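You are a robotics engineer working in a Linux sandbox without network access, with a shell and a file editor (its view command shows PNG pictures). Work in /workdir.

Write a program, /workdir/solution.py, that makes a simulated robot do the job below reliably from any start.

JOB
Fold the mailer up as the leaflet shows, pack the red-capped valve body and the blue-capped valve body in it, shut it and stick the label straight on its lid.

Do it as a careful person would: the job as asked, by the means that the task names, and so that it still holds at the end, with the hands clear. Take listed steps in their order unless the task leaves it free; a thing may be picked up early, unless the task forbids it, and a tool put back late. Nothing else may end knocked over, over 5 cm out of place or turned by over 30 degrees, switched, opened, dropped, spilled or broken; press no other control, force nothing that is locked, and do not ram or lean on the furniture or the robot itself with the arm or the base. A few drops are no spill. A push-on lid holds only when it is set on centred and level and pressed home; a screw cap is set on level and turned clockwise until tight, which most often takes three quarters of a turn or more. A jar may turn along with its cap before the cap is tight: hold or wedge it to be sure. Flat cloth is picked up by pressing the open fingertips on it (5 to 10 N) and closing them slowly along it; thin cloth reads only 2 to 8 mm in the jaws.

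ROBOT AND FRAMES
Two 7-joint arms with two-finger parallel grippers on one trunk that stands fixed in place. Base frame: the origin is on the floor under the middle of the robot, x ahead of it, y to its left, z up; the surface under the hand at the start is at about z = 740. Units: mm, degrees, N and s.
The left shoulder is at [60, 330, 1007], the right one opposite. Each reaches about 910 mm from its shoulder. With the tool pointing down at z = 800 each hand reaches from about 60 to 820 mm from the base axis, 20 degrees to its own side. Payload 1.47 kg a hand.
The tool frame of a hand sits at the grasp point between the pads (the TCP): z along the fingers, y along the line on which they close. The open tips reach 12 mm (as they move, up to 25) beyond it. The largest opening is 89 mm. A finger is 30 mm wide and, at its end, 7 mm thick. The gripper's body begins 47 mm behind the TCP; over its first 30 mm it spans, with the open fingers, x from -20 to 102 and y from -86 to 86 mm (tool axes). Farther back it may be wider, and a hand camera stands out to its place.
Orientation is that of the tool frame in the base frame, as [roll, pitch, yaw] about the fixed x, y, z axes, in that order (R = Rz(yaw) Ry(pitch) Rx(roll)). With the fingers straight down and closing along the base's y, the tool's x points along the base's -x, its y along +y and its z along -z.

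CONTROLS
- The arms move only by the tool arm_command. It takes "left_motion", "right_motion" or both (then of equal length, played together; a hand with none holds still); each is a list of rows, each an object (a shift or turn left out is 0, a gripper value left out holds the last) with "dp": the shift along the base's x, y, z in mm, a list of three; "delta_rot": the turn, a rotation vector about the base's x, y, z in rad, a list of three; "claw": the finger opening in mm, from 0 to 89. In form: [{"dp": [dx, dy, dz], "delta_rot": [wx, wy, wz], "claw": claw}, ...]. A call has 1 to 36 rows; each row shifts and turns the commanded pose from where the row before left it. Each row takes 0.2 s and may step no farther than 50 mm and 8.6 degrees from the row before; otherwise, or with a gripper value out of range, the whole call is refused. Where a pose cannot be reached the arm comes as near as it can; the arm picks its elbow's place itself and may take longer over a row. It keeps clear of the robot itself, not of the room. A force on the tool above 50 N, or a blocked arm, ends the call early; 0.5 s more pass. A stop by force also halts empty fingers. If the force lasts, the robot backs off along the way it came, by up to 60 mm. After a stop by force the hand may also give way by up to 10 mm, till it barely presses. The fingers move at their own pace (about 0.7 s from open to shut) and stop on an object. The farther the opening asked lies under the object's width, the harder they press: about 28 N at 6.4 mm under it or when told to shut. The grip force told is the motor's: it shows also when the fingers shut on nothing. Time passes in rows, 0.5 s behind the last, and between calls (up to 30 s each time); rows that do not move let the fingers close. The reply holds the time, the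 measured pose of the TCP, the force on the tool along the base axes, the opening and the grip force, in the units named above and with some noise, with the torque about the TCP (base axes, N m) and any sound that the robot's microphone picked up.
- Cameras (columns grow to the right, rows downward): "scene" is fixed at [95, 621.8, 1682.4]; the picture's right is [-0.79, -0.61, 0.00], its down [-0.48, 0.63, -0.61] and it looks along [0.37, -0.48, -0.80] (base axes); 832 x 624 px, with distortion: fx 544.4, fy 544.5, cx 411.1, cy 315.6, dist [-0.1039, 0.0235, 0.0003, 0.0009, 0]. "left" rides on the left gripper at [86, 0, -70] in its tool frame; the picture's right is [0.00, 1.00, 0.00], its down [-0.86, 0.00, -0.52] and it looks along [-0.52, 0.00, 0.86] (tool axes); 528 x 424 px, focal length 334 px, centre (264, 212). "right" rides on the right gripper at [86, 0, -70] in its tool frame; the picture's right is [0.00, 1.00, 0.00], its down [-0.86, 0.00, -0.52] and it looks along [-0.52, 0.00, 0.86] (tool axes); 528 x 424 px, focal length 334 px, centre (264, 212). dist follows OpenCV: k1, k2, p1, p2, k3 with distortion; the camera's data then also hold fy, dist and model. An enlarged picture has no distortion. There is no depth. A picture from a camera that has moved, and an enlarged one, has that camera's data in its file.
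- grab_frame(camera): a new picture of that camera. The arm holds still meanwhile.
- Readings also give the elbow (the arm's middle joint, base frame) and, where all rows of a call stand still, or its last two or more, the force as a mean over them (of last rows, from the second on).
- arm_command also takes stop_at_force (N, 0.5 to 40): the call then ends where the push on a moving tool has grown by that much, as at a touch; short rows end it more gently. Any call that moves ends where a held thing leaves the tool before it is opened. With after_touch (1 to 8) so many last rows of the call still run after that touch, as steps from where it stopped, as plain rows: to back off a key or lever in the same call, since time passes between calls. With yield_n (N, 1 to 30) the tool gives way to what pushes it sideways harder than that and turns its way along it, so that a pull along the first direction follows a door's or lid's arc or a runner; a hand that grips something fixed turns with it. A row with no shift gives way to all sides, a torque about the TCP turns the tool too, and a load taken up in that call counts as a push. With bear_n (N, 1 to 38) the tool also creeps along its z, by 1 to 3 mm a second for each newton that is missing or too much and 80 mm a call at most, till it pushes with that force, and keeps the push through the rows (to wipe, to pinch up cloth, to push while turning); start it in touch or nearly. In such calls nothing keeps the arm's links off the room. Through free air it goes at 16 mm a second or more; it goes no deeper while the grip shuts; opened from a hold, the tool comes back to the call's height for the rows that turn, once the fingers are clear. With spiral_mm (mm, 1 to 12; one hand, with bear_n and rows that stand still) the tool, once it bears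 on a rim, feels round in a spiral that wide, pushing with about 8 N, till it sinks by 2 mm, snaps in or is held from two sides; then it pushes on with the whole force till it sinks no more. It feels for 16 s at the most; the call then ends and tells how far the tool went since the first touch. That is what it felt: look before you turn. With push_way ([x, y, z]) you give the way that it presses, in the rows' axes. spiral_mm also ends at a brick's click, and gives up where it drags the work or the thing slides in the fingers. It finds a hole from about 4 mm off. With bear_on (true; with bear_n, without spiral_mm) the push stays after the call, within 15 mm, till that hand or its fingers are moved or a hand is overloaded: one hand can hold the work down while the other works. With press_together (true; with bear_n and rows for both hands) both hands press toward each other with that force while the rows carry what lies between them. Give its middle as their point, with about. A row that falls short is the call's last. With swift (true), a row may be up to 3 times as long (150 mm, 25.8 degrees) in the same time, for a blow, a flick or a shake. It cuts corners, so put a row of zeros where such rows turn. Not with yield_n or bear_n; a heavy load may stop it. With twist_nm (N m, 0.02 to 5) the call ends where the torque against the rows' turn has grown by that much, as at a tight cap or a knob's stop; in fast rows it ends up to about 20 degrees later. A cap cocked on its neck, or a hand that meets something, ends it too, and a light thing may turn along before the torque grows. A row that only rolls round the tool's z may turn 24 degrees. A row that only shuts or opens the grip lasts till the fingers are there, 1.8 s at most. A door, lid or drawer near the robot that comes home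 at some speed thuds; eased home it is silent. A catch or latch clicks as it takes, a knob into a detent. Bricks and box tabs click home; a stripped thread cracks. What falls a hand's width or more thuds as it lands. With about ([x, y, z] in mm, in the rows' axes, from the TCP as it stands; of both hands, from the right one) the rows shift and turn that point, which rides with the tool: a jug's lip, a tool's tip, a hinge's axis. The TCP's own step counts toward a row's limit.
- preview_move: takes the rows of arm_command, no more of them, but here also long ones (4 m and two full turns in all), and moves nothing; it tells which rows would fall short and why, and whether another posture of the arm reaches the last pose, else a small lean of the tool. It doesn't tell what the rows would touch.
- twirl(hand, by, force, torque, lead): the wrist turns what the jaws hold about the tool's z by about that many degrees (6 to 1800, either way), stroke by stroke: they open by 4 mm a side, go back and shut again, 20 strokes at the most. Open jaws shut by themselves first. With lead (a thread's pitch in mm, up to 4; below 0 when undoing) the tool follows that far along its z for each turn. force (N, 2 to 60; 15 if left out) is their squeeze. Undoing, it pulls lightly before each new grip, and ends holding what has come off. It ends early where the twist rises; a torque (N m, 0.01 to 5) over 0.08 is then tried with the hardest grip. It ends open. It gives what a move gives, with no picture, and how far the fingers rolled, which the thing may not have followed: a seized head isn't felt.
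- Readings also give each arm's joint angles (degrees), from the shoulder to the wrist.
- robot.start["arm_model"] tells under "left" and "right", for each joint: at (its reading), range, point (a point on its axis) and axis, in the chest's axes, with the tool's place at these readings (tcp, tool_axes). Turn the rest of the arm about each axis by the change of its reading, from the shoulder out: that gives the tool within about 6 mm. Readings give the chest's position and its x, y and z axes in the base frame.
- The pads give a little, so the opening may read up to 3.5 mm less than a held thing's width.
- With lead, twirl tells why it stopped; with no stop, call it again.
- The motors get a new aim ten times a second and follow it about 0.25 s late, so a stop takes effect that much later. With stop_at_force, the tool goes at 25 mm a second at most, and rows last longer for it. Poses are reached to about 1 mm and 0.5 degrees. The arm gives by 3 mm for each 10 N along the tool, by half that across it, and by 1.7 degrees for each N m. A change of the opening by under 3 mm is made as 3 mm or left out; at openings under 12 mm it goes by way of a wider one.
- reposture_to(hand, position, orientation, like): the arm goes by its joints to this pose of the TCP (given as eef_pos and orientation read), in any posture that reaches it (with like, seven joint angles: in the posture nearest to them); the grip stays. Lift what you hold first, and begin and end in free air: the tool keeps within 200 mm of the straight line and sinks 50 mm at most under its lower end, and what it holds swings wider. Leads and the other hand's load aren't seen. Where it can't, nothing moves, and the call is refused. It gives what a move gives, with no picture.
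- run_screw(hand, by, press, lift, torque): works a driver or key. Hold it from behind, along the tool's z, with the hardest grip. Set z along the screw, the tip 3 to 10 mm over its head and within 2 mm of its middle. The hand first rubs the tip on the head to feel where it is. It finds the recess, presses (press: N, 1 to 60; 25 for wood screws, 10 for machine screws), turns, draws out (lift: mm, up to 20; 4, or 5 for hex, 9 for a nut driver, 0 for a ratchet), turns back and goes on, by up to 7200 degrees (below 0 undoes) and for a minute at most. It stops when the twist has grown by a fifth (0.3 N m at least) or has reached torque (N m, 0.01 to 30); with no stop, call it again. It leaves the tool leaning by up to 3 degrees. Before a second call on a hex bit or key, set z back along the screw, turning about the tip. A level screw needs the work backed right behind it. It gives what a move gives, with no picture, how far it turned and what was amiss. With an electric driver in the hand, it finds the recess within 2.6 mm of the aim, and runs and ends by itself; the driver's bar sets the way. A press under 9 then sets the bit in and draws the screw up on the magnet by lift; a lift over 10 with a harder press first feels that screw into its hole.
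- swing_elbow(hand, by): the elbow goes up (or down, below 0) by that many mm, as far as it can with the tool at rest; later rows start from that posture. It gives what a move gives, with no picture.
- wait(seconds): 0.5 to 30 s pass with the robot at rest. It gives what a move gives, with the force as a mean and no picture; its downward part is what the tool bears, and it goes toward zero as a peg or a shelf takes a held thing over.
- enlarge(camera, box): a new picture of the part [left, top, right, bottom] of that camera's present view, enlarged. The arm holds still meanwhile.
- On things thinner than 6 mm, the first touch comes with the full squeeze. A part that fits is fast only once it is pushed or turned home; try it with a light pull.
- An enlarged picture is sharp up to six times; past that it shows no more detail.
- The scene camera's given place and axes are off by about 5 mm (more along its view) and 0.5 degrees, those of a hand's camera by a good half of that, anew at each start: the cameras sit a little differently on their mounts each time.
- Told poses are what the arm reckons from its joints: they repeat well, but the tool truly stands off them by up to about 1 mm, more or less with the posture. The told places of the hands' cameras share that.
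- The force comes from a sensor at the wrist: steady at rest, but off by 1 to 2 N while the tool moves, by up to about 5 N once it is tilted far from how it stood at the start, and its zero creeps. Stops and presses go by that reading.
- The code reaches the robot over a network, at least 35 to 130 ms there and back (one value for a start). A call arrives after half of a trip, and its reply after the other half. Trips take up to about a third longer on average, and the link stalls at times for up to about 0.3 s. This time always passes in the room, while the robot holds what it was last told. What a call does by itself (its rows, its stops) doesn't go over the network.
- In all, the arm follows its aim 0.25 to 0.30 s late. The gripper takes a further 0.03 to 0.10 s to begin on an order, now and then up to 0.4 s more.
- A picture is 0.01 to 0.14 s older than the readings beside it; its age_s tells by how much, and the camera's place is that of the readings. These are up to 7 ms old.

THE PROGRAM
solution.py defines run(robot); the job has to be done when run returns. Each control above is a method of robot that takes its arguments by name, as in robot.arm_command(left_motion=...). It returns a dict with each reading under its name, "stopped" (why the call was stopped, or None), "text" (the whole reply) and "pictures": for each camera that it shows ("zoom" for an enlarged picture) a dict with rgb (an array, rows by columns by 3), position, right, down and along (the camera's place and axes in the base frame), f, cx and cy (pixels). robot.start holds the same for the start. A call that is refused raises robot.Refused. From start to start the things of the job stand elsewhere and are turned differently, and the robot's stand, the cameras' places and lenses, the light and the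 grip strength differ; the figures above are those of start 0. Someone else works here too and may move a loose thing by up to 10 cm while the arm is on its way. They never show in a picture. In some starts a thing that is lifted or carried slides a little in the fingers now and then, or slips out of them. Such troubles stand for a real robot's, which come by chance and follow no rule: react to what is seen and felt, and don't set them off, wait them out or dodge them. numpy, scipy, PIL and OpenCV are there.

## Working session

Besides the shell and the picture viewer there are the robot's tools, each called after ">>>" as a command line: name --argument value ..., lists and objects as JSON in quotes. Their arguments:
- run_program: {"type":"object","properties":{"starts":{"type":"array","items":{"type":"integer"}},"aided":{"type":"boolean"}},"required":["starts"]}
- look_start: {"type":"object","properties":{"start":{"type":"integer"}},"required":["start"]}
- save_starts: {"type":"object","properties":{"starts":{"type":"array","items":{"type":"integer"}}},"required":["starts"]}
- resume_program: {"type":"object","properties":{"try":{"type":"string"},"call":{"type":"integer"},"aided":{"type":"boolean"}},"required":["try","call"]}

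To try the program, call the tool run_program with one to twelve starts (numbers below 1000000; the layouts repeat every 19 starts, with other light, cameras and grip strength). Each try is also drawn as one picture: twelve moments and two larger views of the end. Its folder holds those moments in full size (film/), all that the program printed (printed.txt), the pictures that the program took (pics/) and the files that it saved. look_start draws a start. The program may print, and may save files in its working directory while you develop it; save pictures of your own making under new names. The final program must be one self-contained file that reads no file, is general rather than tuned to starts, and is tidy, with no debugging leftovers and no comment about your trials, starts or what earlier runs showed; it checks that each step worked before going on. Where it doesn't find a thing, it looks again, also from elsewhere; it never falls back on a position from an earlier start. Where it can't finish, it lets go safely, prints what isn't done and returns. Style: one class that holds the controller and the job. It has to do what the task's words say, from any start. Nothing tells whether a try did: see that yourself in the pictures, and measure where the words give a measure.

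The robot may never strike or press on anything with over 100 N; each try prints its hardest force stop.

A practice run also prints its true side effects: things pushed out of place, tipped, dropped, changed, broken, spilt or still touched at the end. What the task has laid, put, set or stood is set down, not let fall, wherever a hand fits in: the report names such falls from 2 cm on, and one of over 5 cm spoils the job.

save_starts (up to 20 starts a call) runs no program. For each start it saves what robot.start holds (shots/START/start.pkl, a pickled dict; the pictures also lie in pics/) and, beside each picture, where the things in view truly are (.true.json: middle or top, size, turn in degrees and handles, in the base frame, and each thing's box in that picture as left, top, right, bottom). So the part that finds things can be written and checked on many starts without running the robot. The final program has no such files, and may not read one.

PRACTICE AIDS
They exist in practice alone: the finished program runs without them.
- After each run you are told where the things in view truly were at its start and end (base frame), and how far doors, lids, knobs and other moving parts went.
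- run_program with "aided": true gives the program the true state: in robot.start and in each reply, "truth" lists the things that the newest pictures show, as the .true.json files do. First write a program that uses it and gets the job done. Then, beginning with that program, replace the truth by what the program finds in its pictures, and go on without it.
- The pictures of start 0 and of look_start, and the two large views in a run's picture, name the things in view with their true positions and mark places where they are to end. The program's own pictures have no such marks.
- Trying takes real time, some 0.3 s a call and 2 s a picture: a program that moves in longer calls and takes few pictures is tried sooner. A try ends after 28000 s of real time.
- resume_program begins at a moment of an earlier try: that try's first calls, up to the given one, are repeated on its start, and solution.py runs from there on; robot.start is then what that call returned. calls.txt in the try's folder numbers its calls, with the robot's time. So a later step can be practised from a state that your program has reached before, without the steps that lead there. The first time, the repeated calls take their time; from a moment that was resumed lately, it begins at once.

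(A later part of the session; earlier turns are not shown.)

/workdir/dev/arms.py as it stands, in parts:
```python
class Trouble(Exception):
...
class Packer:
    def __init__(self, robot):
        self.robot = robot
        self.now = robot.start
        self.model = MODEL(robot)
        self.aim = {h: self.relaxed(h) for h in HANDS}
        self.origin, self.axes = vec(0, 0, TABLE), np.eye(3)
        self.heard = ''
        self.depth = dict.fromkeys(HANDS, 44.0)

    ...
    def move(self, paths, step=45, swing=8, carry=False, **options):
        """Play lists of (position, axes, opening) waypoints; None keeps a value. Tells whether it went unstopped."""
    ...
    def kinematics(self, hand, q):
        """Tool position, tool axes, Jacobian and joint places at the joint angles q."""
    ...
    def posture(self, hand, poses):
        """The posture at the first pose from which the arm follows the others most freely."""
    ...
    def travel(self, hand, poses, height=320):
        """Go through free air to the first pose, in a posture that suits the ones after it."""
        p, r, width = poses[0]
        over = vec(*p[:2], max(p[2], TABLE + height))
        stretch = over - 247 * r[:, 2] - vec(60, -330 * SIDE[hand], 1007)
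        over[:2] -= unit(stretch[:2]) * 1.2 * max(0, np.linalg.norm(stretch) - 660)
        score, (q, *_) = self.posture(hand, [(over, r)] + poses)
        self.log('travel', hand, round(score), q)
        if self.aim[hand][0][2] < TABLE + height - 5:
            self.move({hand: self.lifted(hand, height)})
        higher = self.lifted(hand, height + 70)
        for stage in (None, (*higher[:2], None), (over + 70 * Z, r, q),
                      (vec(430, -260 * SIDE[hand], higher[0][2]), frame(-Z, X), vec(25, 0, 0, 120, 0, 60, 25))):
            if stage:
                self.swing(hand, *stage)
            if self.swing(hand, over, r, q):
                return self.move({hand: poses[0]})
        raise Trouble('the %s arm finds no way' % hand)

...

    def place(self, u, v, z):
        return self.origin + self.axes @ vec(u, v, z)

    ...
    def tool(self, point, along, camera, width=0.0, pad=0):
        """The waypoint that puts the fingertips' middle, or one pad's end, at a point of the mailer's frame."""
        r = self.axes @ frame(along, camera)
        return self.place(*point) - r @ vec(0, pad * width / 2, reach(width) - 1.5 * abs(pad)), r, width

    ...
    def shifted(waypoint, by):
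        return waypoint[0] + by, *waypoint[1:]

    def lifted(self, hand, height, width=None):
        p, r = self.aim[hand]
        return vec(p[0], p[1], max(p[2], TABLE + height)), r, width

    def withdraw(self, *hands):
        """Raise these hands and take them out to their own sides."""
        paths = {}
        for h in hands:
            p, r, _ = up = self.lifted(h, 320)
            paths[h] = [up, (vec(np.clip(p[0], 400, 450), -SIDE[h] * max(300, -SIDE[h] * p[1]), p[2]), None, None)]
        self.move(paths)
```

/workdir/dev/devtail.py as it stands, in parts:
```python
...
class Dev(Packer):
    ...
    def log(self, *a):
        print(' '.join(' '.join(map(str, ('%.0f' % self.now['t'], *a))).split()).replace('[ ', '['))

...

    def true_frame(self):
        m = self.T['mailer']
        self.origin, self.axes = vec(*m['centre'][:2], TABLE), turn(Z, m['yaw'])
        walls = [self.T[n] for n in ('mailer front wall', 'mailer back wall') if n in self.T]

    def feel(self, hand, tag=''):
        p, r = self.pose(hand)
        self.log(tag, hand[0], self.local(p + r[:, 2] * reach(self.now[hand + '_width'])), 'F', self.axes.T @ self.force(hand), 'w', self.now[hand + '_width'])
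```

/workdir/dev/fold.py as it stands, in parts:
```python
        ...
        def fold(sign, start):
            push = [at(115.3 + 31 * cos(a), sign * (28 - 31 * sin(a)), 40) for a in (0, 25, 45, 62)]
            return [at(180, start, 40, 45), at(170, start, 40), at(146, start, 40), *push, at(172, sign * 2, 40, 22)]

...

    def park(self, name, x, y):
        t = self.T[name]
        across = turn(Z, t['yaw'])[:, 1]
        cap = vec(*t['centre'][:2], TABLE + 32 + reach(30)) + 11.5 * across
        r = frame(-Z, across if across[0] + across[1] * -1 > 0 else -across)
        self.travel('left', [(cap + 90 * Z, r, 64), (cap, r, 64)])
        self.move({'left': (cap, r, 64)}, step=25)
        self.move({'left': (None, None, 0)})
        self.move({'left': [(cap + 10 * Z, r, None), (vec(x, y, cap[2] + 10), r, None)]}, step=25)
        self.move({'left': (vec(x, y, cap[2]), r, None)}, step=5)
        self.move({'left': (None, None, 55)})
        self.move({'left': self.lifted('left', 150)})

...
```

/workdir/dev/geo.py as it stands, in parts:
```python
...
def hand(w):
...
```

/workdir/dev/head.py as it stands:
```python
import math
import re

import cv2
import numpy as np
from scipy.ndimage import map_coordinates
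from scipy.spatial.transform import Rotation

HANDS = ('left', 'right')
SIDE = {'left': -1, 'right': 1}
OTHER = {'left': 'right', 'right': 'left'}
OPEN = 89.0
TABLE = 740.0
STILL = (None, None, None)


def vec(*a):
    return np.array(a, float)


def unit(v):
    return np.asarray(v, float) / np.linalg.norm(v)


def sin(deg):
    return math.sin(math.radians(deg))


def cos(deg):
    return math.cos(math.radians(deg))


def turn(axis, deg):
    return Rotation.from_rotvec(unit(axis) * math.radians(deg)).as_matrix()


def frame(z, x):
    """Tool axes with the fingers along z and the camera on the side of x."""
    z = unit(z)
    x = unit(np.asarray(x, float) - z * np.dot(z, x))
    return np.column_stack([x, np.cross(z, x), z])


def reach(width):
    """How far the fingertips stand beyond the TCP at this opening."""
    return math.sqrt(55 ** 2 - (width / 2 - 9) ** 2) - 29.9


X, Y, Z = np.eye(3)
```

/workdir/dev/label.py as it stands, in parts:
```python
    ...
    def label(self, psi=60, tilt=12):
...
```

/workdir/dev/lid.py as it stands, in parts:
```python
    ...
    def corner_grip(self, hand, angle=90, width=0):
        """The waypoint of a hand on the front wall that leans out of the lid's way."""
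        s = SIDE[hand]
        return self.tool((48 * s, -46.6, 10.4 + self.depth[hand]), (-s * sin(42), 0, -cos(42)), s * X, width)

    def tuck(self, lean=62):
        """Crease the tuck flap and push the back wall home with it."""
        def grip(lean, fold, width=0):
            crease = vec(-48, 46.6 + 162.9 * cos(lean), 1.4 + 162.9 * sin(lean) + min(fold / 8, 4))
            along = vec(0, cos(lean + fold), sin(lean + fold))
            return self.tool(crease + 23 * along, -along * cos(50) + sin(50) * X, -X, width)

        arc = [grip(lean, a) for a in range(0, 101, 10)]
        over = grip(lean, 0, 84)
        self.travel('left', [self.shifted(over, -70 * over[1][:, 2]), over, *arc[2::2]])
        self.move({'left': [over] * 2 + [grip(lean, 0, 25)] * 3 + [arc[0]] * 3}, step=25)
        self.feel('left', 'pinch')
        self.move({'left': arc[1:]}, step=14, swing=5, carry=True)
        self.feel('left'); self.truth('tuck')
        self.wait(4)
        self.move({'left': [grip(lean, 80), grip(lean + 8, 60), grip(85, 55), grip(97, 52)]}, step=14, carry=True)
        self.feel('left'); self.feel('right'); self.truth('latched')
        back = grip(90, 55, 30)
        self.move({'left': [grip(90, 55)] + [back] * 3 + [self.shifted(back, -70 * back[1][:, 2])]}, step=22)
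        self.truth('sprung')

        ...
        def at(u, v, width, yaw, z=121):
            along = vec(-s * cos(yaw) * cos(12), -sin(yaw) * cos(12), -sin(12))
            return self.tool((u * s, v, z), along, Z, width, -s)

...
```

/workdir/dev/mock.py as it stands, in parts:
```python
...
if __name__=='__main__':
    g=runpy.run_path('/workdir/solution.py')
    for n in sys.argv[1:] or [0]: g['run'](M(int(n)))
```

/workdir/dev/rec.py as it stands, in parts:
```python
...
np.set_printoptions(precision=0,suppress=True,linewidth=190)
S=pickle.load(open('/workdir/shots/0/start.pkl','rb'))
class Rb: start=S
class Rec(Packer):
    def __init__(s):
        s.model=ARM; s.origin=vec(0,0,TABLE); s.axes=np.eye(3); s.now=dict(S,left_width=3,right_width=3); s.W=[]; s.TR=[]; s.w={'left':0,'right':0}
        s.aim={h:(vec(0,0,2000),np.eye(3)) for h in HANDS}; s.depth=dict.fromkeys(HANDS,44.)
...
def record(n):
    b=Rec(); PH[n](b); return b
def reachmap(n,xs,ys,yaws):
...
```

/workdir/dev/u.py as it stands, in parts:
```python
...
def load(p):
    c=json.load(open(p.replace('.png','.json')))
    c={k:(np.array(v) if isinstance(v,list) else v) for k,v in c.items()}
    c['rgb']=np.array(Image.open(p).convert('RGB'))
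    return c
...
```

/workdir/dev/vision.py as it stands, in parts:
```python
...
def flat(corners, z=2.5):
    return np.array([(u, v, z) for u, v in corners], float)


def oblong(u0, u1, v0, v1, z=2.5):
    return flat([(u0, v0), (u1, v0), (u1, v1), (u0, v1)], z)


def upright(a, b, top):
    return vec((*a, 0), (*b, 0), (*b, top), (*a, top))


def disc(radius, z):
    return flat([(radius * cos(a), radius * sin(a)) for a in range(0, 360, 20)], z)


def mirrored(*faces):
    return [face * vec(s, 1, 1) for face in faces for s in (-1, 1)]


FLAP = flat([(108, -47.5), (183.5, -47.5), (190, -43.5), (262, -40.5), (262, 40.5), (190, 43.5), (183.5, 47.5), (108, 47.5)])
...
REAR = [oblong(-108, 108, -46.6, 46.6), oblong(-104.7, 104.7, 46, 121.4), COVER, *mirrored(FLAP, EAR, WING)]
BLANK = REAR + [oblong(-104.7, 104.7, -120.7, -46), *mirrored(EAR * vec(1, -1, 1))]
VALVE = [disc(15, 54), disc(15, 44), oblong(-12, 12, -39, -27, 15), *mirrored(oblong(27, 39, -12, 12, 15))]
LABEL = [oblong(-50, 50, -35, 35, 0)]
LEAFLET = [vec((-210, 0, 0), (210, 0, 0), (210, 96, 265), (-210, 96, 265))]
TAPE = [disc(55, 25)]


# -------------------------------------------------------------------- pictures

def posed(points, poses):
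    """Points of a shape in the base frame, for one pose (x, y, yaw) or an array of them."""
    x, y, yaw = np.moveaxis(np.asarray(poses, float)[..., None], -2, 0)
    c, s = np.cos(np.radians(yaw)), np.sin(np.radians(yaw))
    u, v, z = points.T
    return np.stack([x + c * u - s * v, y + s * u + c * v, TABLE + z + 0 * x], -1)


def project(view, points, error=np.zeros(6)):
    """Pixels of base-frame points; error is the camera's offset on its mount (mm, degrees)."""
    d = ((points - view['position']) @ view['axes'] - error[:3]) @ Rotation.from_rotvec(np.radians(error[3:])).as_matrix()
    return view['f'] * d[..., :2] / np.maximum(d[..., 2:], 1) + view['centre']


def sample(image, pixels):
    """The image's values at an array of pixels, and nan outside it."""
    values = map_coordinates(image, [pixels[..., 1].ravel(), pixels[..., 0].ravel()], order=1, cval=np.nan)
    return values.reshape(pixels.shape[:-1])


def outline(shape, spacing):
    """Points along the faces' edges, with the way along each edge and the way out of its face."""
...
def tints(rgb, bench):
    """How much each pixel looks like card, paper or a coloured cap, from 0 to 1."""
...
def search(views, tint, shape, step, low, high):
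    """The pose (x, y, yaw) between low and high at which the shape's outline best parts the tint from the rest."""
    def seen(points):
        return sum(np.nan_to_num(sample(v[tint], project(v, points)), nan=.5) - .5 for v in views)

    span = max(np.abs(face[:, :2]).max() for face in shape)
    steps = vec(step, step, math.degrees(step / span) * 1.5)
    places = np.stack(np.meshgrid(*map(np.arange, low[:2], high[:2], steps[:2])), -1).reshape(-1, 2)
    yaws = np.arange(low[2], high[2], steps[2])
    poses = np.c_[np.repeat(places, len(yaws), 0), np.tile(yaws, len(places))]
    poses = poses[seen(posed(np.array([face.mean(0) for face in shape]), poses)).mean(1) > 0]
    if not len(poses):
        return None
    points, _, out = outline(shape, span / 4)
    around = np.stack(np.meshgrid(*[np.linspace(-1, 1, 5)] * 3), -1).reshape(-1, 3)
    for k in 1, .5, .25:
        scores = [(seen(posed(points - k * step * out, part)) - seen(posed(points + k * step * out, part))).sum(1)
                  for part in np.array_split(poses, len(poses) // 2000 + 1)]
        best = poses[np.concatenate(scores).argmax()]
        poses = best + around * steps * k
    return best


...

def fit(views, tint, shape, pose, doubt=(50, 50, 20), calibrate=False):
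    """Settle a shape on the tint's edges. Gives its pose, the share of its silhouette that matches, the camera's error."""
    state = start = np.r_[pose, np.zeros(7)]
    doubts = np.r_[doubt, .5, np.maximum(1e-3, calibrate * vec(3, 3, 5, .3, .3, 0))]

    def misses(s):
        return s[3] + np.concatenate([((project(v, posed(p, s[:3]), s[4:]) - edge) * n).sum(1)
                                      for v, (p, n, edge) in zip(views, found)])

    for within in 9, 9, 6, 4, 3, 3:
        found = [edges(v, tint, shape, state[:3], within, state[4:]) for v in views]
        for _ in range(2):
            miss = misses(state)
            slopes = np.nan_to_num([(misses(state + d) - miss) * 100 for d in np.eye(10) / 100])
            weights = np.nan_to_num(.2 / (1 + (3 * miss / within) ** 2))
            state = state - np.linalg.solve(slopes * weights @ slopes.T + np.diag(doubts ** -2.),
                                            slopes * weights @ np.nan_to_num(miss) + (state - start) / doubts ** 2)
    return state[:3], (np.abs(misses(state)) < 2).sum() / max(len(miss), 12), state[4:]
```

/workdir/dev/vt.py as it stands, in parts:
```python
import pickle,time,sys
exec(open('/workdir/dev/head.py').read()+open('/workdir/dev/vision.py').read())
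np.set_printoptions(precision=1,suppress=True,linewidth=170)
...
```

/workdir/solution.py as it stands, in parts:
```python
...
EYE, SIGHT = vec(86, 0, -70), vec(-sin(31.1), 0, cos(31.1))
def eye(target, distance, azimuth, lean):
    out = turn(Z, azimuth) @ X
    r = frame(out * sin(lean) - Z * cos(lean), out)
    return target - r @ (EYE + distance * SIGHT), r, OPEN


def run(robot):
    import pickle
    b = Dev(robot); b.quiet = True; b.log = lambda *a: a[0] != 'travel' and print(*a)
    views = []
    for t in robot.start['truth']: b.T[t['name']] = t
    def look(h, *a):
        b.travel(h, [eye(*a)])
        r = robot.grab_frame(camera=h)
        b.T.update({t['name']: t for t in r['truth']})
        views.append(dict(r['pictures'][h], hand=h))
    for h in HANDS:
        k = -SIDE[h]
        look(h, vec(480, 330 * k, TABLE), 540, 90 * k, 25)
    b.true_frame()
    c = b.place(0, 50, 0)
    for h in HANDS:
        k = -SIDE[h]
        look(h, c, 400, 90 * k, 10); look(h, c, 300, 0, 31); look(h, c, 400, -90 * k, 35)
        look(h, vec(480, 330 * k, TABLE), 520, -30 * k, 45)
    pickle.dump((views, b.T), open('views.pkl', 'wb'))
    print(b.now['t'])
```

```bash
cd /workdir; python3 - <<'E'
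import numpy as np
a=np.load('/tmp/reach_front.npy')
for k in (0,1):
  for j,x in enumerate(range(360,601,40)):
    print(x,' | '.join(' '.join('%3d'%max(-99,v[k]) for v in a[i,j]) for i in range(5)))
E
cat > /tmp/t.py <<'E'
from rec import *
import geo
b=record('front')
for x,y,a in((433,-18,-91),(520,-80,-90),(440,80,-90),(440,0,-105),(440,0,-75)):
    R=turn(Z,a)
    print(x,y,a)
    for h,poses in b.TR:
        s_,p=b.posture(h,[(R@w[0]+vec(x,y,0),R@w[1]) for w in poses]); j=b.kinematics(h,p[1])[3]
        print('  ',h,round(s_),p[1],'elbow',j[3],'j5',j[5],'j6',j[6])
b=record('sideL')
P=np.vstack([np.vstack(list(geo.hand(w).values()))@r.T+p-vec(0,0,TABLE) for h,p,r,w in b.W if h=='right' and p[2]<1500])
for u in range(220,420,20): Q=P[(P[:,0]>u)&(P[:,0]<u+20)]; print(u,Q[Q[:,2].argmin()],end=' ')
E
dev/g /tmp/t.py
```

```text
360  21  21   0 -99 -99 |  21  21  15 -99 -99 |  22  21  21   7 -99 |  22  22  21  16   1 |  22  22  22  22   9
400  21  21   9 -63 -92 |  21  21  19 -84 -99 |  22  21  21  12 -99 |  22  22  22  20   6 |  22  22  22  22  14
440  21  20  11   2 -75 |  21  21  21   1 -60 |  22  21  21  17 -69 |  22  22  22  21   8 |  22  22  22  22   7
480  21  21  15   8   3 |  21  21  21   7   1 |  22  22  21  21  -8 |  22  22  22  22 -25 |  22  22  22  22 -28
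520  21  21  21  14 -15 |  21  21  21  14 -79 |  22  22  21  11 -99 |  22  22  22   9 -99 |  22  22  22  10 -99
560  21  21  21   3 -82 |  21  21  20  -6 -99 |  22  22  18 -24 -99 |  22  22  18 -31 -99 |  22  22  20 -27 -99
600 -32  21   8 -83 -99 | -19  20   2 -99 -99 |  -5  19  -1 -99 -99 |   9  21  -1 -99 -99 |  15  22   2 -99 -99
360 152 162 168 168 168 | 136 148 160 168 168 | 122 131 139 137 159 | 111 116 121 128 135 | 103 102 102 101 103
400 150 161 168 168 168 | 133 144 156 167 168 | 119 127 135 144 155 | 104 109 113 120 128 |  98  95  93  92  93
440 148 160 168 168 168 | 130 141 152 165 168 | 112 121 130 140 151 |  97 100 105 111 120 |  93  88  84  82  82
480 145 159 168 168 168 | 126 137 149 161 168 | 104 114 125 136 148 |  90  91  96 102 113 |  87  81  75  72  71
520 143 156 168 168 168 | 122 134 146 158 163 |  96 106 117 131 144 |  82  83  86  93 108 |  82  73  66  60  63
560 142 155 168 168 159 | 117 131 143 157 151 |  89  98 112 126 137 |  73  73  77  85 100 |  75  65  55  45  56
600 140 154 168 162 158 | 111 127 141 152 140 |  80  92 104 122 118 |  63  63  66  83  93 |  67  56  37  33  51
433 -18 -91
   left 23 [ 49.  10.   2. 144.  -9.  24. -32.] elbow [ 125.  253. 1287.] j5 [ 264.   82. 1014.] j6 [310.  16. 920.]
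   right 22 [ 39.  33.  -1. 105.  13.  56.  31.] elbow [ 219. -202. 1224.] j5 [ 444.  -25. 1021.] j6 [479.  13. 909.]
520 -80 -90
   left 23 [ 49.  24.  -1. 121.  -6.  31. -37.] elbow [ 171.  203. 1253.] j5 [ 344.   13. 1014.] j6 [397. -48. 920.]
   right 22 [30. 40. -3. 93. 11. 63. 22.] elbow [ 257. -216. 1199.] j5 [ 526.  -76. 1022.] j6 [565. -48. 909.]
440 80 -90
   left 17 [ 35.   0.   5. 157.  -9.  19. -43.] elbow [ 101.  297. 1300.] j5 [ 258.  168. 1013.] j6 [317. 112. 920.]
   right 22 [46. 45. -1. 84. 14. 64. 37.] elbow [ 232. -155. 1175.] j5 [ 456.   66. 1019.] j6 [485. 112. 909.]
440 0 -105
   left 24 [ 43.   6.   1. 149.  -7.  21. -55.] elbow [ 122.  271. 1292.] j5 [ 273.  123. 1012.] j6 [329.  63. 920.]
   right 22 [ 38.  35.  -1. 102.  17.  54.  42.] elbow [ 225. -200. 1217.] j5 [ 454.  -23. 1018.] j6 [492.  19. 909.]
440 0 -75
   left 23 [ 51.  12.   1. 141. -10.  26. -14.] elbow [ 129.  243. 1283.] j5 [ 268.   63. 1016.] j6 [313.  -1. 920.]
   right 22 [43. 36. -2. 99. 10. 60. 20.] elbow [ 220. -185. 1212.] j5 [ 444.    7. 1022.] j6 [476.  43. 909.]
220 [222. -69.  47.] 240 [242. -69.  54.] 260 [263. -98.  83.] 280 [285. -44.  86.] 300 [304. -44.  92.] 320 [323. -44.  98.] 340 [342. -44. 104.] 360 [361. -44. 111.] 380 [380. -44. 117.] 400 [404. -44. 125.] 
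```

```bash
cd /workdir; cat > /tmp/t.py <<'E'
from rec import *
import sys
yaws=list(map(int,sys.argv[1:]))
a=reachmap('back',range(340,461,20),range(-160,201,40),yaws)
print(yaws,'cols y -160..200')
for j,x in enumerate(range(340,461,20)):
    print(x,' | '.join(' '.join('%2s'%('.' if v<-9 else 'g' if g<150 else int(v)) for v,g in a[i,j]) for i in range(len(yaws))))
E
export OMP_NUM_THREADS=1; dev/g /tmp/t.py -115 -108 -101 > /tmp/a.log & dev/g /tmp/t.py -94 -87 -80 > /tmp/b.log; wait; cat /tmp/a.log /tmp/b.log
```

```text
[-115, -108, -101] cols y -160..200
340  .  .  .  7 16 19 16 15 16 17 |  .  1 14 18 15 13 12 11 11 12 | 13 22 18 13 10  8  7  6  6  7
360  .  .  .  .  5 15 19 19 19 16 |  .  .  1 12 17 17 16 15 15 16 | -1 14 20 17 13 11 11 10 10 11
380  .  .  .  .  . -1 10 14 15 14 |  .  .  . -3 10 15 19 19 19 19 |  . -1 12 17 17 15 14 14 14 15
400  .  .  .  .  .  .  . -4  0  1 |  .  .  .  .  .  3 11 15 16 14 |  .  .  .  9 13 17 18 18 18 19
420  .  .  .  .  .  .  .  .  .  . |  .  .  .  .  .  .  . -4  0  0 |  .  .  .  .  0  8 12 15 16 16
440  .  .  .  .  .  .  .  .  .  . |  .  .  .  .  .  .  .  .  .  . |  .  .  .  .  .  .  . -1  1 -2
460  .  .  .  .  .  .  .  .  .  . |  .  .  .  .  .  .  .  .  .  . |  .  .  .  .  .  .  .  .  .  .
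[-94, -87, -80] cols y -160..200
340 23 20 14  9  5  2  1  2  1  2 | 23 17  .  6  1  .  .  .  .  . | 21 15  . -7  0  .  .  .  .  .
360 23 22 17 12  9  6  5  6  5  6 | 23 20 14  9  5  1  0  0  1  1 | 22 17  .  .  2  .  .  .  .  .
380 14 22 20 16 12 10  9  9 10 10 | 23 22 17 12  8  5  3  4  5  5 | 23 20  .  .  5  1  0 -5 -2  .
400 -1 12 21 19 16 14 13 13 14 14 | 22 22 21 16 12  9  7  7  7 -5 | 23 22 18  .  8  5  3 -1  .  .
420  . -6  9 16 18 17 16 17 14  6 | 14 22 22 19 15 13 11  7 -4  . | 22 22 20 16 12  6 -2  .  .  .
440  .  .  .  2 10 12 14 13  6 -5 |  0 11 19 19 16 11  5 -5  .  . | 16 14 12  8  2 -6  .  .  .  .
460  .  .  .  .  . -5  1  3 -5  . |  .  .  6 11  7  1  .  .  .  . |  5  4  0 -5  .  .  .  .  .  .
```

```bash
cd /workdir; python3 - <<'E'
s=open('dev/vision.py').read()
s=s.replace('''VALVE = [disc''','''FRONT = upright((-105, -48), (105, -48), 74)
ROLLED = [upright((109.6, -47.5), (109.6, 47.5), 76), oblong(99.5, 109.6, -44, 44, 77)]
TRAY = [REAR[0], FRONT, *mirrored(*ROLLED)]
BOX = TRAY + [oblong(-104.7, 104.7, -44, 48, 77), upright((-105, 48), (105, 48), 77)]
VALVE = [disc''')
s=s.replace('''LABEL = [oblong(-50, 50, -35, 35, 0)]
''','''LABEL = [oblong(-50, 50, -35, 35, 75)]
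FEEDER = [oblong(-60, 60, -35, 107, 75)]
''')
s=s.replace('''TAPE = [disc(55, 25)]
''','''
# Each thing's tint, shape, search step, and the lowest and highest pose at which it is sought.
THINGS = {'mailer': ('card', BLANK, 20, (200, -350, -180), (800, 350, 180)),
          'red valve': ('red', VALVE, 6, (180, -100, -180), (850, 650, 180)),
          'blue valve': ('blue', VALVE, 6, (180, -100, -180), (850, 650, 180)),
          'label': ('paper', LABEL, 8, (200, -650, -180), (850, -50, 0)),
          'leaflet': ('paper', LEAFLET, 16, (500, 200, -125), (1000, 600, -55))}

# For each stage: the room that card and hands take, the points that the bench has to bear,
# and the ranges of x, y and yaw in which the arms can do it.
WING_ROOM = [flat([(0, -100), (205, -65), (310, 100), (310, 270), (0, 170)]), flat([(0, 110), (-205, -30), (-205, -65), (0, -100)])]
FLOOR = flat([(-108, -40), (108, -40)])
STAGES = {
    'front wall': (BLANK + [oblong(-110, 65, -260, 25)], flat([(-32, -152)]),
                   [((360, 600), (-150, 0), (-120, -103)), ((440, 520), (0, 60), (-120, -103)), ((360, 440), (-30, 70), (-100, -91))]),
    'back wall': (BLANK + [flat([(-90, -120), (-215, 225), (-170, 245), (50, 300), (165, 300), (165, 235)])], FLOOR + 55 * Y,
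                  [((390, 430), (-80, 100), (-95, -87)), ((345, 385), (0, 200), (-110, -100)),
                   ((340, 420), (-160, -110), (-90, -80)), ((430, 450), (-60, 0), (-89, -85))]),
    'sides': (mirrored(flat([(0, -110), (300, -105), (300, 80), (190, 125), (0, 150)])), FLOOR,
              [((430, 560), (-150, 180), (-96, -84))]),
    'tuck': ([flat([(205, -65), (205, -30), (90, 160), (-250, 185), (-315, -35), (0, -115)])], FLOOR,
             [((400, 490), (-50, 160), (-92, -86)), ((440, 570), (60, 160), (-82, -74))]),
    'left wing': ([face * vec(-1, 1, 1) for face in WING_ROOM] + [flat([(0, 0), (-490, -20), (-490, 290), (-170, 250)])], FLOOR,
                  [((380, 490), (-100, 100), (-79, -72)), ((360, 400), (-160, 40), (-88, -80)), ((470, 560), (-40, 160), (-68, -60))]),
    'right wing': (WING_ROOM, FLOOR,
                   [((380, 490), (-100, 100), (-108, -101)), ((360, 400), (-40, 160), (-100, -92)), ((470, 560), (-160, 40), (-120, -112))]),
    'label': ([flat([(-110, -50), (170, -170), (260, -130), (230, -40), (110, 50), (-110, 50)])], FLOOR,
              [((460, 540), (-60, 120), (-88, -80))])}
''')
s=s.replace('''def project(view, points, error=np.zeros(6)):
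    """Pixels of base-frame points; error is the camera's offset on its mount (mm, degrees)."""
''','''def project(view, points, change=0):
    """Pixels of base-frame points, allowing for the camera's offset on its mount (mm, degrees)."""
    error = view['error'] + change
''')
s+='''

def clearance(shape, poses, points):
    """How far each base-frame point lies outside the shape's plan, for each of its poses."""
    plan = np.zeros((300, 300), 'u1')
    for face in shape:
        cv2.fillPoly(plan, [np.rint(face[:, :2] / 5 + 150).astype('i4')], 1)
    room = 5 * (cv2.distanceTransform(1 - plan, cv2.DIST_L2, 5) - cv2.distanceTransform(plan, cv2.DIST_L2, 5))
    poses = np.reshape(poses, (-1, 1, 3))
    local = ((points[:, :2] - poses[..., :2]) @ (1, 1j)) * np.exp(-1j * np.radians(poses[..., 2]))
    return np.nan_to_num(sample(room, np.stack([local.real, local.imag], -1) / 5 + 150), nan=300)


def lattice(ranges, steps):
    """Evenly spaced poses or places within the ranges."""
    lines = [np.linspace(a, b, math.ceil((b - a) / step) + 1) for (a, b), step in zip(ranges, steps)]
    return np.stack(np.meshgrid(*lines), -1).reshape(-1, len(lines))


def wrap(angle, middle=0, period=360):
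    return (angle - middle + period / 2) % period - period / 2 + middle
'''
s=s.replace('''    places = np.stack(np.meshgrid(*map(np.arange, low[:2], high[:2], steps[:2])), -1).reshape(-1, 2)
    yaws = np.arange(low[2], high[2], steps[2])
    poses = np.c_[np.repeat(places, len(yaws), 0), np.tile(yaws, len(places))]
''','''    poses = lattice(zip(low, high), steps)
''').replace("around = np.stack(np.meshgrid(*[np.linspace(-1, 1, 5)] * 3), -1).reshape(-1, 3)","around = lattice([(-1, 1)] * 3, [.5] * 3)")
open('dev/vision.py','w').write(s+'\n')
s=open('dev/arms.py').read()
s=s.replace('''        self.origin, self.axes = vec(0, 0, TABLE), np.eye(3)
''','''        self.at = {}
        self.lay(vec(0, 0, 0))
        self.mount = {h: np.zeros(6) for h in HANDS}
        self.bench = {}
''').replace('''    def place(self, u, v, z):''','''    def lay(self, pose):
        """Take a pose (x, y, yaw) as the mailer's."""
        self.at['mailer'] = vec(*pose[:2], wrap(pose[2], -90))
        self.origin, self.axes = vec(*pose[:2], TABLE), turn(Z, pose[2])

    def place(self, u, v, z):''')
open('dev/arms.py','w').write(s)
s=open('dev/head.py').read()
s=s.replace("X, Y, Z = np.eye(3)\n","X, Y, Z = np.eye(3)\nEYE, SIGHT = vec(86, 0, -70), vec(-sin(31.1), 0, cos(31.1))\n")
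open('dev/head.py','w').write(s)
E
cat > dev/see.py <<'E'

    # ---------------------------------------------------------------- looking

    def view(self, hand):
        picture = self.robot.grab_frame(camera=hand)['pictures'][hand]
        if hand not in self.bench:
            light = np.log(picture['rgb'].reshape(-1, 3)[::7] + np.float32(8))
            light = light[light.mean(1) > np.percentile(light.mean(1), 25)]
            warmth = light[:, 0] - light[:, 2]
            self.bench[hand] = np.median(light[warmth <= np.median(warmth)], 0)
        view = dict(tints(picture['rgb'], self.bench[hand]), rgb=picture['rgb'], error=self.mount[hand],
                    position=vec(*picture['position']), f=picture['f'], centre=vec(picture['cx'], picture['cy']),
                    axes=np.column_stack([picture[k] for k in ('right', 'down', 'along')]))
        self.keep(hand, view)
        return view

    def look(self, hand, target, distance, azimuth, lean):
        """A view of a point, with the camera on the hand's side given by azimuth (positive is outward)."""
        out = turn(Z, -SIDE[hand] * azimuth) @ X
        r = frame(out * sin(lean) - Z * cos(lean), out)
        self.travel(hand, [(target - r @ (EYE + distance * SIGHT), r, OPEN)])
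        return self.view(hand)

    def spot(self, name, views, near=None):
        """Note where the views show a thing, anywhere or near a pose; tells whether they do."""
        tint, shape, step, low, high = THINGS[name]
        if near is not None:
            low, high = np.r_[near[:2] - 130, low[2]], np.r_[near[:2] + 130, high[2]]
        pose = search(views, tint, shape, step, low, high)
        if pose is None:
            return False
        pose, share, _ = fit(views, tint, shape, pose)
        self.log('spot', name, pose, round(share, 2), self.true(name))
        if share > .45:
            self.at[name] = pose
        return share > .45

    def find(self, hand, name, views=()):
        """Locate a thing in these views, or else from one place after another."""
        last = [self.at[name][:2]] if name in self.at else []
        spots = last + [(x, -SIDE[hand] * y) for x, y in ((520, 150), (380, 400), (640, 400), (380, 0), (640, 0))]
        if views and self.spot(name, views):
            return
        for (x, y), azimuth in zip(spots, (-80, 0) * 3):
            if self.spot(name, [self.look(hand, vec(x, y, TABLE), 480, azimuth, 35)]):
                return
        raise Trouble('the %s is not to be seen' % name)

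    def survey(self):
        """Find everything on the bench and calibrate both cameras on the flat mailer."""
        views = {h: [self.look(h, vec(480, -330 * SIDE[h], TABLE), 540, 90, 25)] for h in HANDS}
        self.find('right', 'mailer', views['left'] + views['right'])
        for hand in HANDS:
            self.calibrate(hand)
            views[hand].append(self.look(hand, vec(620, -330 * SIDE[hand], TABLE), 560, -20, 45))
        self.find('right', 'label', views['right'])
        for name in 'red valve', 'blue valve':
            self.find('left', name, views['left'])
        self.spot('leaflet', views['left'])
        self.edge = self.bench_edge(views['left'][0], views['right'][0])

    def calibrate(self, hand):
        for attempt in range(3):
            self.lay(self.at['mailer'])
            views = [self.look(hand, self.place(0, 50, 0), 400, *stance) for stance in ((90, 10), (-90, 35))]
            pose, share, error = fit(views, 'card', BLANK, self.at['mailer'], calibrate=True)
            self.log('calibrate', hand, pose, round(share, 2), error, self.true('mailer'))
            if share > .65:
                self.mount[hand] += error
                return self.lay(pose)
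            self.find(hand, 'mailer', views[1:])
        raise Trouble('the flat mailer is not seen clearly')

    def bench_edge(self, *views):
        """The x of the bench's front edge, where the colour changes all along a line."""
        xs, ys = np.arange(205, 540, 2), np.arange(100, 560, 6)
        steps = []
        for view, hand in zip(views, HANDS):
            pixels = project(view, np.stack(np.broadcast_arrays(xs[:, None], -SIDE[hand] * ys, TABLE), -1))
            light = np.stack([sample(np.log(c + 8.), pixels) for c in np.moveaxis(view['rgb'], 2, 0)], -1)
            steps.append(np.nanmedian(light[5:] - light[:-5], 1) @ vec((.3, 2), (.3, 0), (.3, -2)))
        steps = np.linalg.norm(steps, axis=2).mean(0)
        self.log('edge', xs[steps.argmax()] + 5, steps.max().round(3), np.median(steps).round(3))
        return xs[steps.argmax()] + 5 if steps.max() > .06 else xs[0]

    def matches(self, view, shape, least, doubt=(50, 50, 20)):
        """Correct the mailer's pose by a view; tells whether the view shows this shape about there."""
        pose, share, _ = fit([view], 'card', shape, self.at['mailer'], doubt)
        self.log('match', pose, round(share, 2), 'was', self.at['mailer'], self.true('mailer'))
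        if share > least:
            self.lay(pose)
        return share > least

    def locate(self, hand, shape, target=(0, 50, 0), distance=400, least=.5):
        """Look at the mailer, which should have this shape now, and note its pose."""
        for stance in (-90, 35), (-20, 31):
            view = self.look(hand, self.place(*target), distance, *stance)
            if self.matches(view, shape, least):
                return view
            pose = search([view], 'card', shape, 10, self.at['mailer'] - (120, 120, 40), self.at['mailer'] + (120, 120, 40))
            if pose is not None and fit([view], 'card', shape, pose)[1] > least:
                self.lay(pose)
                self.matches(view, shape, least)
                return view
        raise Trouble('the mailer does not look as it should')

    # ---------------------------------------------------------------- making room

    def obstacles(self):
        """Points round the things that have to stay where they are."""
        return np.vstack([posed(outline(shape, 15)[0], self.at[name])
                          for name, shape in (('label', FEEDER), ('leaflet', LEAFLET)) if name in self.at])

    def best_place(self, stage, start):
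        """A pose for the mailer that leaves room for a stage, as near to start as may be."""
        shape, borne, regions = STAGES[stage]
        poses = np.vstack([lattice(region, (12, 12, 3)) for region in regions])
        if any(all(a - 4 <= p <= b + 4 for p, (a, b) in zip(start, region)) for region in regions):
            poses = np.vstack([poses, start])
        room = np.minimum(clearance(shape, poses, self.obstacles()).min(1), (posed(borne, poses)[..., 0].min(1) - self.edge) * 2 + 25)
        way = np.abs(poses - start) @ (1, 1, 4)
        best = np.argmax(np.minimum(room, 40) + np.minimum(room, 20) - way / 25 - 15 * (way > 0))
        self.log('place', stage, poses[best], 'room', room[best].round())
        return poses[best]

    def route(self, shape, start, goal):
        """Poses that take the mailer from start to goal past the obstacles."""
        vias = (start + goal) / 2 + lattice([(-120, 120), (-120, 120), (-.5, .5)], (30, 30, .25)) * (1, 1, goal[2] - start[2])
        ways = np.concatenate([np.linspace(start, vias, 9, axis=1)[:, 1:], np.linspace(vias, goal, 9, axis=1)[:, 1:]], 1)
        room = clearance(shape, ways, self.obstacles()).min(1).reshape(len(vias), -1)
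        strain = np.maximum(0, 20 - room).sum(1) + np.maximum(0, self.edge + 5 - ways[..., 0]).sum(1)
        best = np.argmin(strain + np.abs(vias - (start + goal) / 2) @ (.1, .1, .2))
        self.log('route', vias[best], 'room', room[best].min().round())
        return ways[best]

    def lay_out(self):
        """Plan where the flat stages are done, move the valves out of their way and slide the mailer to the first."""
        for attempt in range(6):
            pose, taken, self.planned = self.at['mailer'], [], {}
            for stage in 'front wall', 'back wall', 'sides':
                goal = self.planned[stage] = self.best_place(stage, pose)
                taken += [(BLANK, self.route(BLANK, pose, goal)), (STAGES[stage][0], goal)]
                pose = goal

            def room(points):
                return np.min([clearance(shape, poses, points).min(0) for shape, poses in taken], 0)

            valves = ['red valve', 'blue valve']
            rooms = room(np.array([self.at[name] for name in valves]))
            self.log('valve room', rooms)
            if rooms.min() < 55:
                spots = lattice([(max(self.edge + 70, 300), 720), (100, 540)], (10, 10))
                self.park(valves.pop(rooms.argmin()), spots, room(spots), self.at[valves[0]])
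            elif (self.planned['front wall'] != self.at['mailer']).any():
                self.drag('right', taken[0][1])
            else:
                return
        raise Trouble('there is no room to fold the mailer')

    def carried(self, waypoint, pose):
        """A waypoint on the mailer, when that has come to another pose."""
        r = turn(Z, pose[2]) @ self.axes.T
        return vec(*pose[:2], TABLE) + r @ (waypoint[0] - self.origin), r @ waypoint[1], None

    def drag(self, hand, way):
        """Slide the flat mailer along under the fingertips."""
        camera = self.axes.T @ turn(Z, 30 + (way[0, 2] - way[-1, 2]) / 2) @ X
        hold = self.tool((0, 30, 12), -Z, camera, OPEN)
        self.travel(hand, [self.shifted(hold, 130 * Z), hold, self.carried(hold, way[7]), self.carried(hold, way[-1])])
        if self.matches(self.view(hand), BLANK, .4):
            self.move({hand: hold})
            self.move({hand: [STILL] * 5}, bear_n=12)
            self.move({hand: [self.carried(self.aim[hand], pose) for pose in way[[7, -1, -1, -1]]]}, step=12, swing=4, bear_n=12)
            self.lay(way[-1])
            self.move({hand: self.lifted(hand, 120)})
        self.locate(hand, BLANK)
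        self.withdraw(hand)

    def slide(self, hand, stage, shape=TRAY):
        """Take the mailer, held by its front wall, to the place for a stage."""
        start = self.at['mailer']
        goal = self.planned[stage] if stage in self.planned else self.best_place(stage, start)
        if np.abs(goal - start).max() > 3:
            if not self.move({hand: [self.carried(self.aim[hand], pose) for pose in self.route(shape, start, goal)[[7, -1]]]},
                             step=14, swing=4, carry=True):
                raise Trouble('the mailer does not slide')
            self.lay(goal)

    # ---------------------------------------------------------------- the valves

    def take_valve(self, name, azimuth):
        """Grip a valve by its top cap, with the camera at the azimuth that suits the valve's yaw."""
        def grip(height):
            x, y, yaw = self.at[name]
            return vec(x, y, TABLE + height + reach(30)), frame(-Z, turn(Z, azimuth(yaw)) @ X), 64

        for attempt in range(4):
            self.travel('left', [grip(170), grip(32)])
            for height in 170, 75, 75:
                self.move({'left': grip(height)}, step=30)
                aimed = self.at[name]
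                if not self.spot(name, [self.view('left')], aimed):
                    self.find('left', name)
                    break
                if height < 100 and np.linalg.norm((self.at[name] - aimed)[:2]) < 8:
                    self.move({'left': [grip(32)] * 2}, step=18)
                    self.move({'left': (None, None, 0)})
                    self.feel('left', name)
                    if 25 < self.now['left_width'] < 35:
                        return
                    self.move({'left': [grip(32)] * 3 + [grip(170)]})
                    break
        raise Trouble('the %s is not to be gripped' % name)

    def set_down(self, waypoint):
        """Lower the held valve until it stands and let go; tells whether it was still in the hand."""
        held = self.move({'left': self.shifted(waypoint, 8 * Z)}, step=25, carry=True) and self.now['left_width'] > 15
        if held:
            self.move({'left': self.shifted(waypoint, -4 * Z)}, step=2, stop_at_force=2, carry=True)
            self.feel('left', 'put')
        self.move({'left': [(None, None, 44)] * 2 + [self.lifted('left', 190)]}, step=30)
        return held

    def park(self, name, spots, room, other):
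        """Set a valve down at the nearest of these spots that has room."""
        start = self.at[name][:2]
        passing = np.linalg.norm(np.linspace(start, spots, 12)[2:] - other[:2], axis=2).min(0)
        apart = np.linalg.norm(spots[:, None] - self.obstacles()[:, :2], axis=2).min(1)
        room = np.min([room - 75, passing - 90, apart - 90], 0)
        spot = spots[np.argmax(np.minimum(room, 0) * 10 - np.linalg.norm(spots - start, axis=1))]
        self.log('park', name, spot)
        self.take_valve(name, lambda yaw: -100)
        p, r = self.aim['left']
        put = vec(*spot, p[2]), r, None
        if self.move({'left': [(p + 12 * Z, r, None), self.shifted(put, 12 * Z)]}, step=25, carry=True):
            self.at[name] = vec(*spot, self.at[name][2])
        self.set_down((vec(*self.aim['left'][0][:2], p[2]), r, None))
        self.find('left', name, [self.view('left')])
        self.withdraw('left')
E
python3 - <<'E'
s=open('/workdir/dev/fold.py').read()
s=s[:s.index('\n    def park(')]
open('/workdir/dev/fold.py','w').write(s)
s=open('/workdir/dev/devtail.py').read()
s=s.replace('''    def true_frame(self):''','''    views = []

    def keep(self, hand, view):
        self.views.append({k: np.copy(view[k]) for k in ('rgb', 'error', 'position', 'f', 'centre', 'axes')} | {'hand': hand, 'bench': self.bench[hand], 'at': dict(self.at), 'T': dict(self.T), 't': self.now['t']})

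    def true(self, name):
        t = self.T.get(name.replace(' valve', '-capped valve body'))
        if not t: return ''
        p = vec(*t['centre'][:2], t['yaw'])
        if 'valve' in name: p[:2] += 11.5 * turn(Z, p[2])[:2, 1]
        return 'true %s' % p

    def __init__(self, robot):
        self.T = {t['name']: t for t in robot.start.get('truth') or []}
        grab = robot.grab_frame
        def grab_frame(camera):
            r = grab(camera=camera); self.T.update({t['name']: t for t in r.get('truth') or []}); return r
        class Proxy:
            def __getattr__(_, k): return grab_frame if k == 'grab_frame' else getattr(robot, k)
        super().__init__(Proxy())

    def dump(self):
        import pickle
        pickle.dump(self.views, open('views.pkl', 'wb'))

    def true_frame(self):''').replace("self.origin, self.axes = vec(*m['centre'][:2], TABLE), turn(Z, m['yaw'])","self.lay(vec(*m['centre'][:2], m['yaw']))")
open('/workdir/dev/devtail.py','w').write(s)
s=open('/workdir/dev/arms.py').read()
s=s.replace("        self.log('travel', hand, round(score), q)\n","        if score < 5: self.log('travel', hand, round(score), q)\n")
open('/workdir/dev/arms.py','w').write(s)
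E
cat > dev/e5.py <<'E'


def run(robot):
  b = Dev(robot); b.quiet = True
  try:
    b.survey(); b.lay_out()
  except (Trouble, robot.Refused) as e: print('TROUBLE', e)
  finally: b.dump()
E
cat > dev/b <<'E'
#!/bin/bash
cd /workdir; dev/mk head.py vision.py arms.py see.py fold.py lid.py label.py devtail.py const.py $1; python3 -m pyflakes solution.py 2>/dev/null
E
chmod +x dev/b; dev/b e5.py
cat > /tmp/t.py <<'E'
import runpy,numpy as np,pickle
g=runpy.run_path('/workdir/solution.py'); globals().update(g)
class R: start=pickle.load(open('/workdir/shots/0/start.pkl','rb')); grab_frame=None
# layout: mailer | label | leaflet | edge
L={0:((433,-18,-91),(450,-371,-93),(668,392,-94),225),1:((512,-7,-84),(636,-392,-66),(870,418,-98),425),2:((375,-112,-126),(440,-474,-66),(595,294,-84),190),3:((357,75,-110),(441,-243,-108),(599,458,-93),190),
13:((360,-38,-115),(328,-341,-68),(555,440,-85),190),16:((519,94,173),(340,-405,-113),(676,394,-88),190),10:((394,180,-95),(641,-265,-73),(690,400,-100),270),12:((552,5,-50),(435,-315,-74),(860,380,-85),340),4:((360,-16,-103),(468,-425,-55),(730,290,-85),240)}
for n,(m,l,f,e) in L.items():
    b=Dev(R); o=[]; b.log=lambda *a:o.append('%s/%d'%(np.round(a[2]).astype(int).tolist(),a[4]) if a[0]=='place' else '(%d)'%a[3]); b.at.update(label=vec(*l),leaflet=vec(*f)); b.lay(vec(*m)); b.edge=e; p=b.at['mailer']
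    for i,s in enumerate(STAGES):
        q=b.best_place(s,p); b.route(BLANK if i<3 else TRAY,p,q); p=q
    print(n,' '.join(o).replace(', ',','))
E
python3 /tmp/t.py
```

```text
0 [433,-18,-91]/32 (32) [355,0,-100]/43 (33) [430,39,-96]/44 (32) [422,43,-92]/44 (170) [413,41,-77]/43 (187) [400,42,-92]/42 (208) [460,48,-88]/116 (154)
1 [576,-12,-103]/45 (77) [430,-8,-95]/46 (83) [489,-9,-96]/51 (115) [489,-9,-96]/51 (227) [515,-5,-68]/50 (225) [490,100,-101]/35 (237) [494,96,-88]/76 (289)
2 [372,-115,-120]/58 (50) [340,-120,-90]/44 (50) [430,-32,-90]/47 (-9) [400,-50,-86]/36 (142) [380,-53,-72]/41 (181) [380,-16,-92]/48 (184) [460,-12,-88]/109 (109)
3 [360,70,-100]/60 (52) [365,71,-110]/40 (49) [430,156,-84]/28 (-43) [400,137,-86]/21 (124) [380,100,-72]/28 (150) [400,160,-92]/41 (136) [460,120,-88]/63 (87)
13 [360,0,-117]/43 (14) [345,12,-110]/41 (41) [560,-115,-84]/32 (23) [400,-38,-92]/19 (69) [380,-18,-72]/10 (101) [390,66,-92]/43 (121) [460,60,-88]/60 (91)
16 [486,60,-117]/41 (23) [355,59,-110]/43 (50) [430,62,-96]/106 (54) [430,62,-96]/40 (197) [424,65,-79]/42 (199) [400,66,-92]/142 (230) [460,60,-88]/136 (180)
10 [429,26,-94]/43 (-10) [345,47,-100]/42 (48) [430,50,-96]/78 (32) [430,50,-96]/26 (170) [424,53,-77]/40 (173) [380,53,-108]/49 (197) [460,48,-88]/155 (156)
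12 [520,60,-109]/40 (28) [385,59,-108]/77 (43) [430,109,-96]/42 (77) [430,109,-96]/103 (232) [435,100,-79]/95 (229) [400,125,-92]/41 (231) [460,120,-88]/130 (242)
4 [396,-12,-103]/55 (100) [385,0,-102]/83 (100) [430,15,-96]/43 (43) [430,15,-96]/95 (227) [400,16,-88]/40 (228) [400,16,-88]/29 (240) [460,12,-88]/131 (223)
```

```bash
cd /workdir; python3 - <<'E'
s=open('dev/see.py').read()
s=s.replace("for stage in 'front wall', 'back wall', 'sides':","for stage, shape in ('front wall', BLANK), ('back wall', BLANK), ('sides', FLAPS):").replace("[(BLANK, self.route(BLANK, pose, goal)), (STAGES","[(shape, self.route(shape, pose, goal)), (STAGES")
open('dev/see.py','w').write(s)
s=open('dev/vision.py').read()
s=s.replace("BLANK = REAR +","FLAPS = [REAR[0], *mirrored(FLAP)]\nBLANK = REAR +")
open('dev/vision.py','w').write(s)
E
dev/b e5.py
cat > dev/pp <<'E'
#!/bin/bash
# printed.txt of the newest run, all starts; $1 = grep -v pattern
cd /workdir/runs; n=$(ls | tail -1 | cut -d_ -f1); for d in $(ls -d ${n}_* | sort -V); do echo "== $d"; grep -Ev "${1:-zzzz}" $d/printed.txt | cut -c1-${2:-150}; done
E
chmod +x dev/pp
```

```text
(no output)
```

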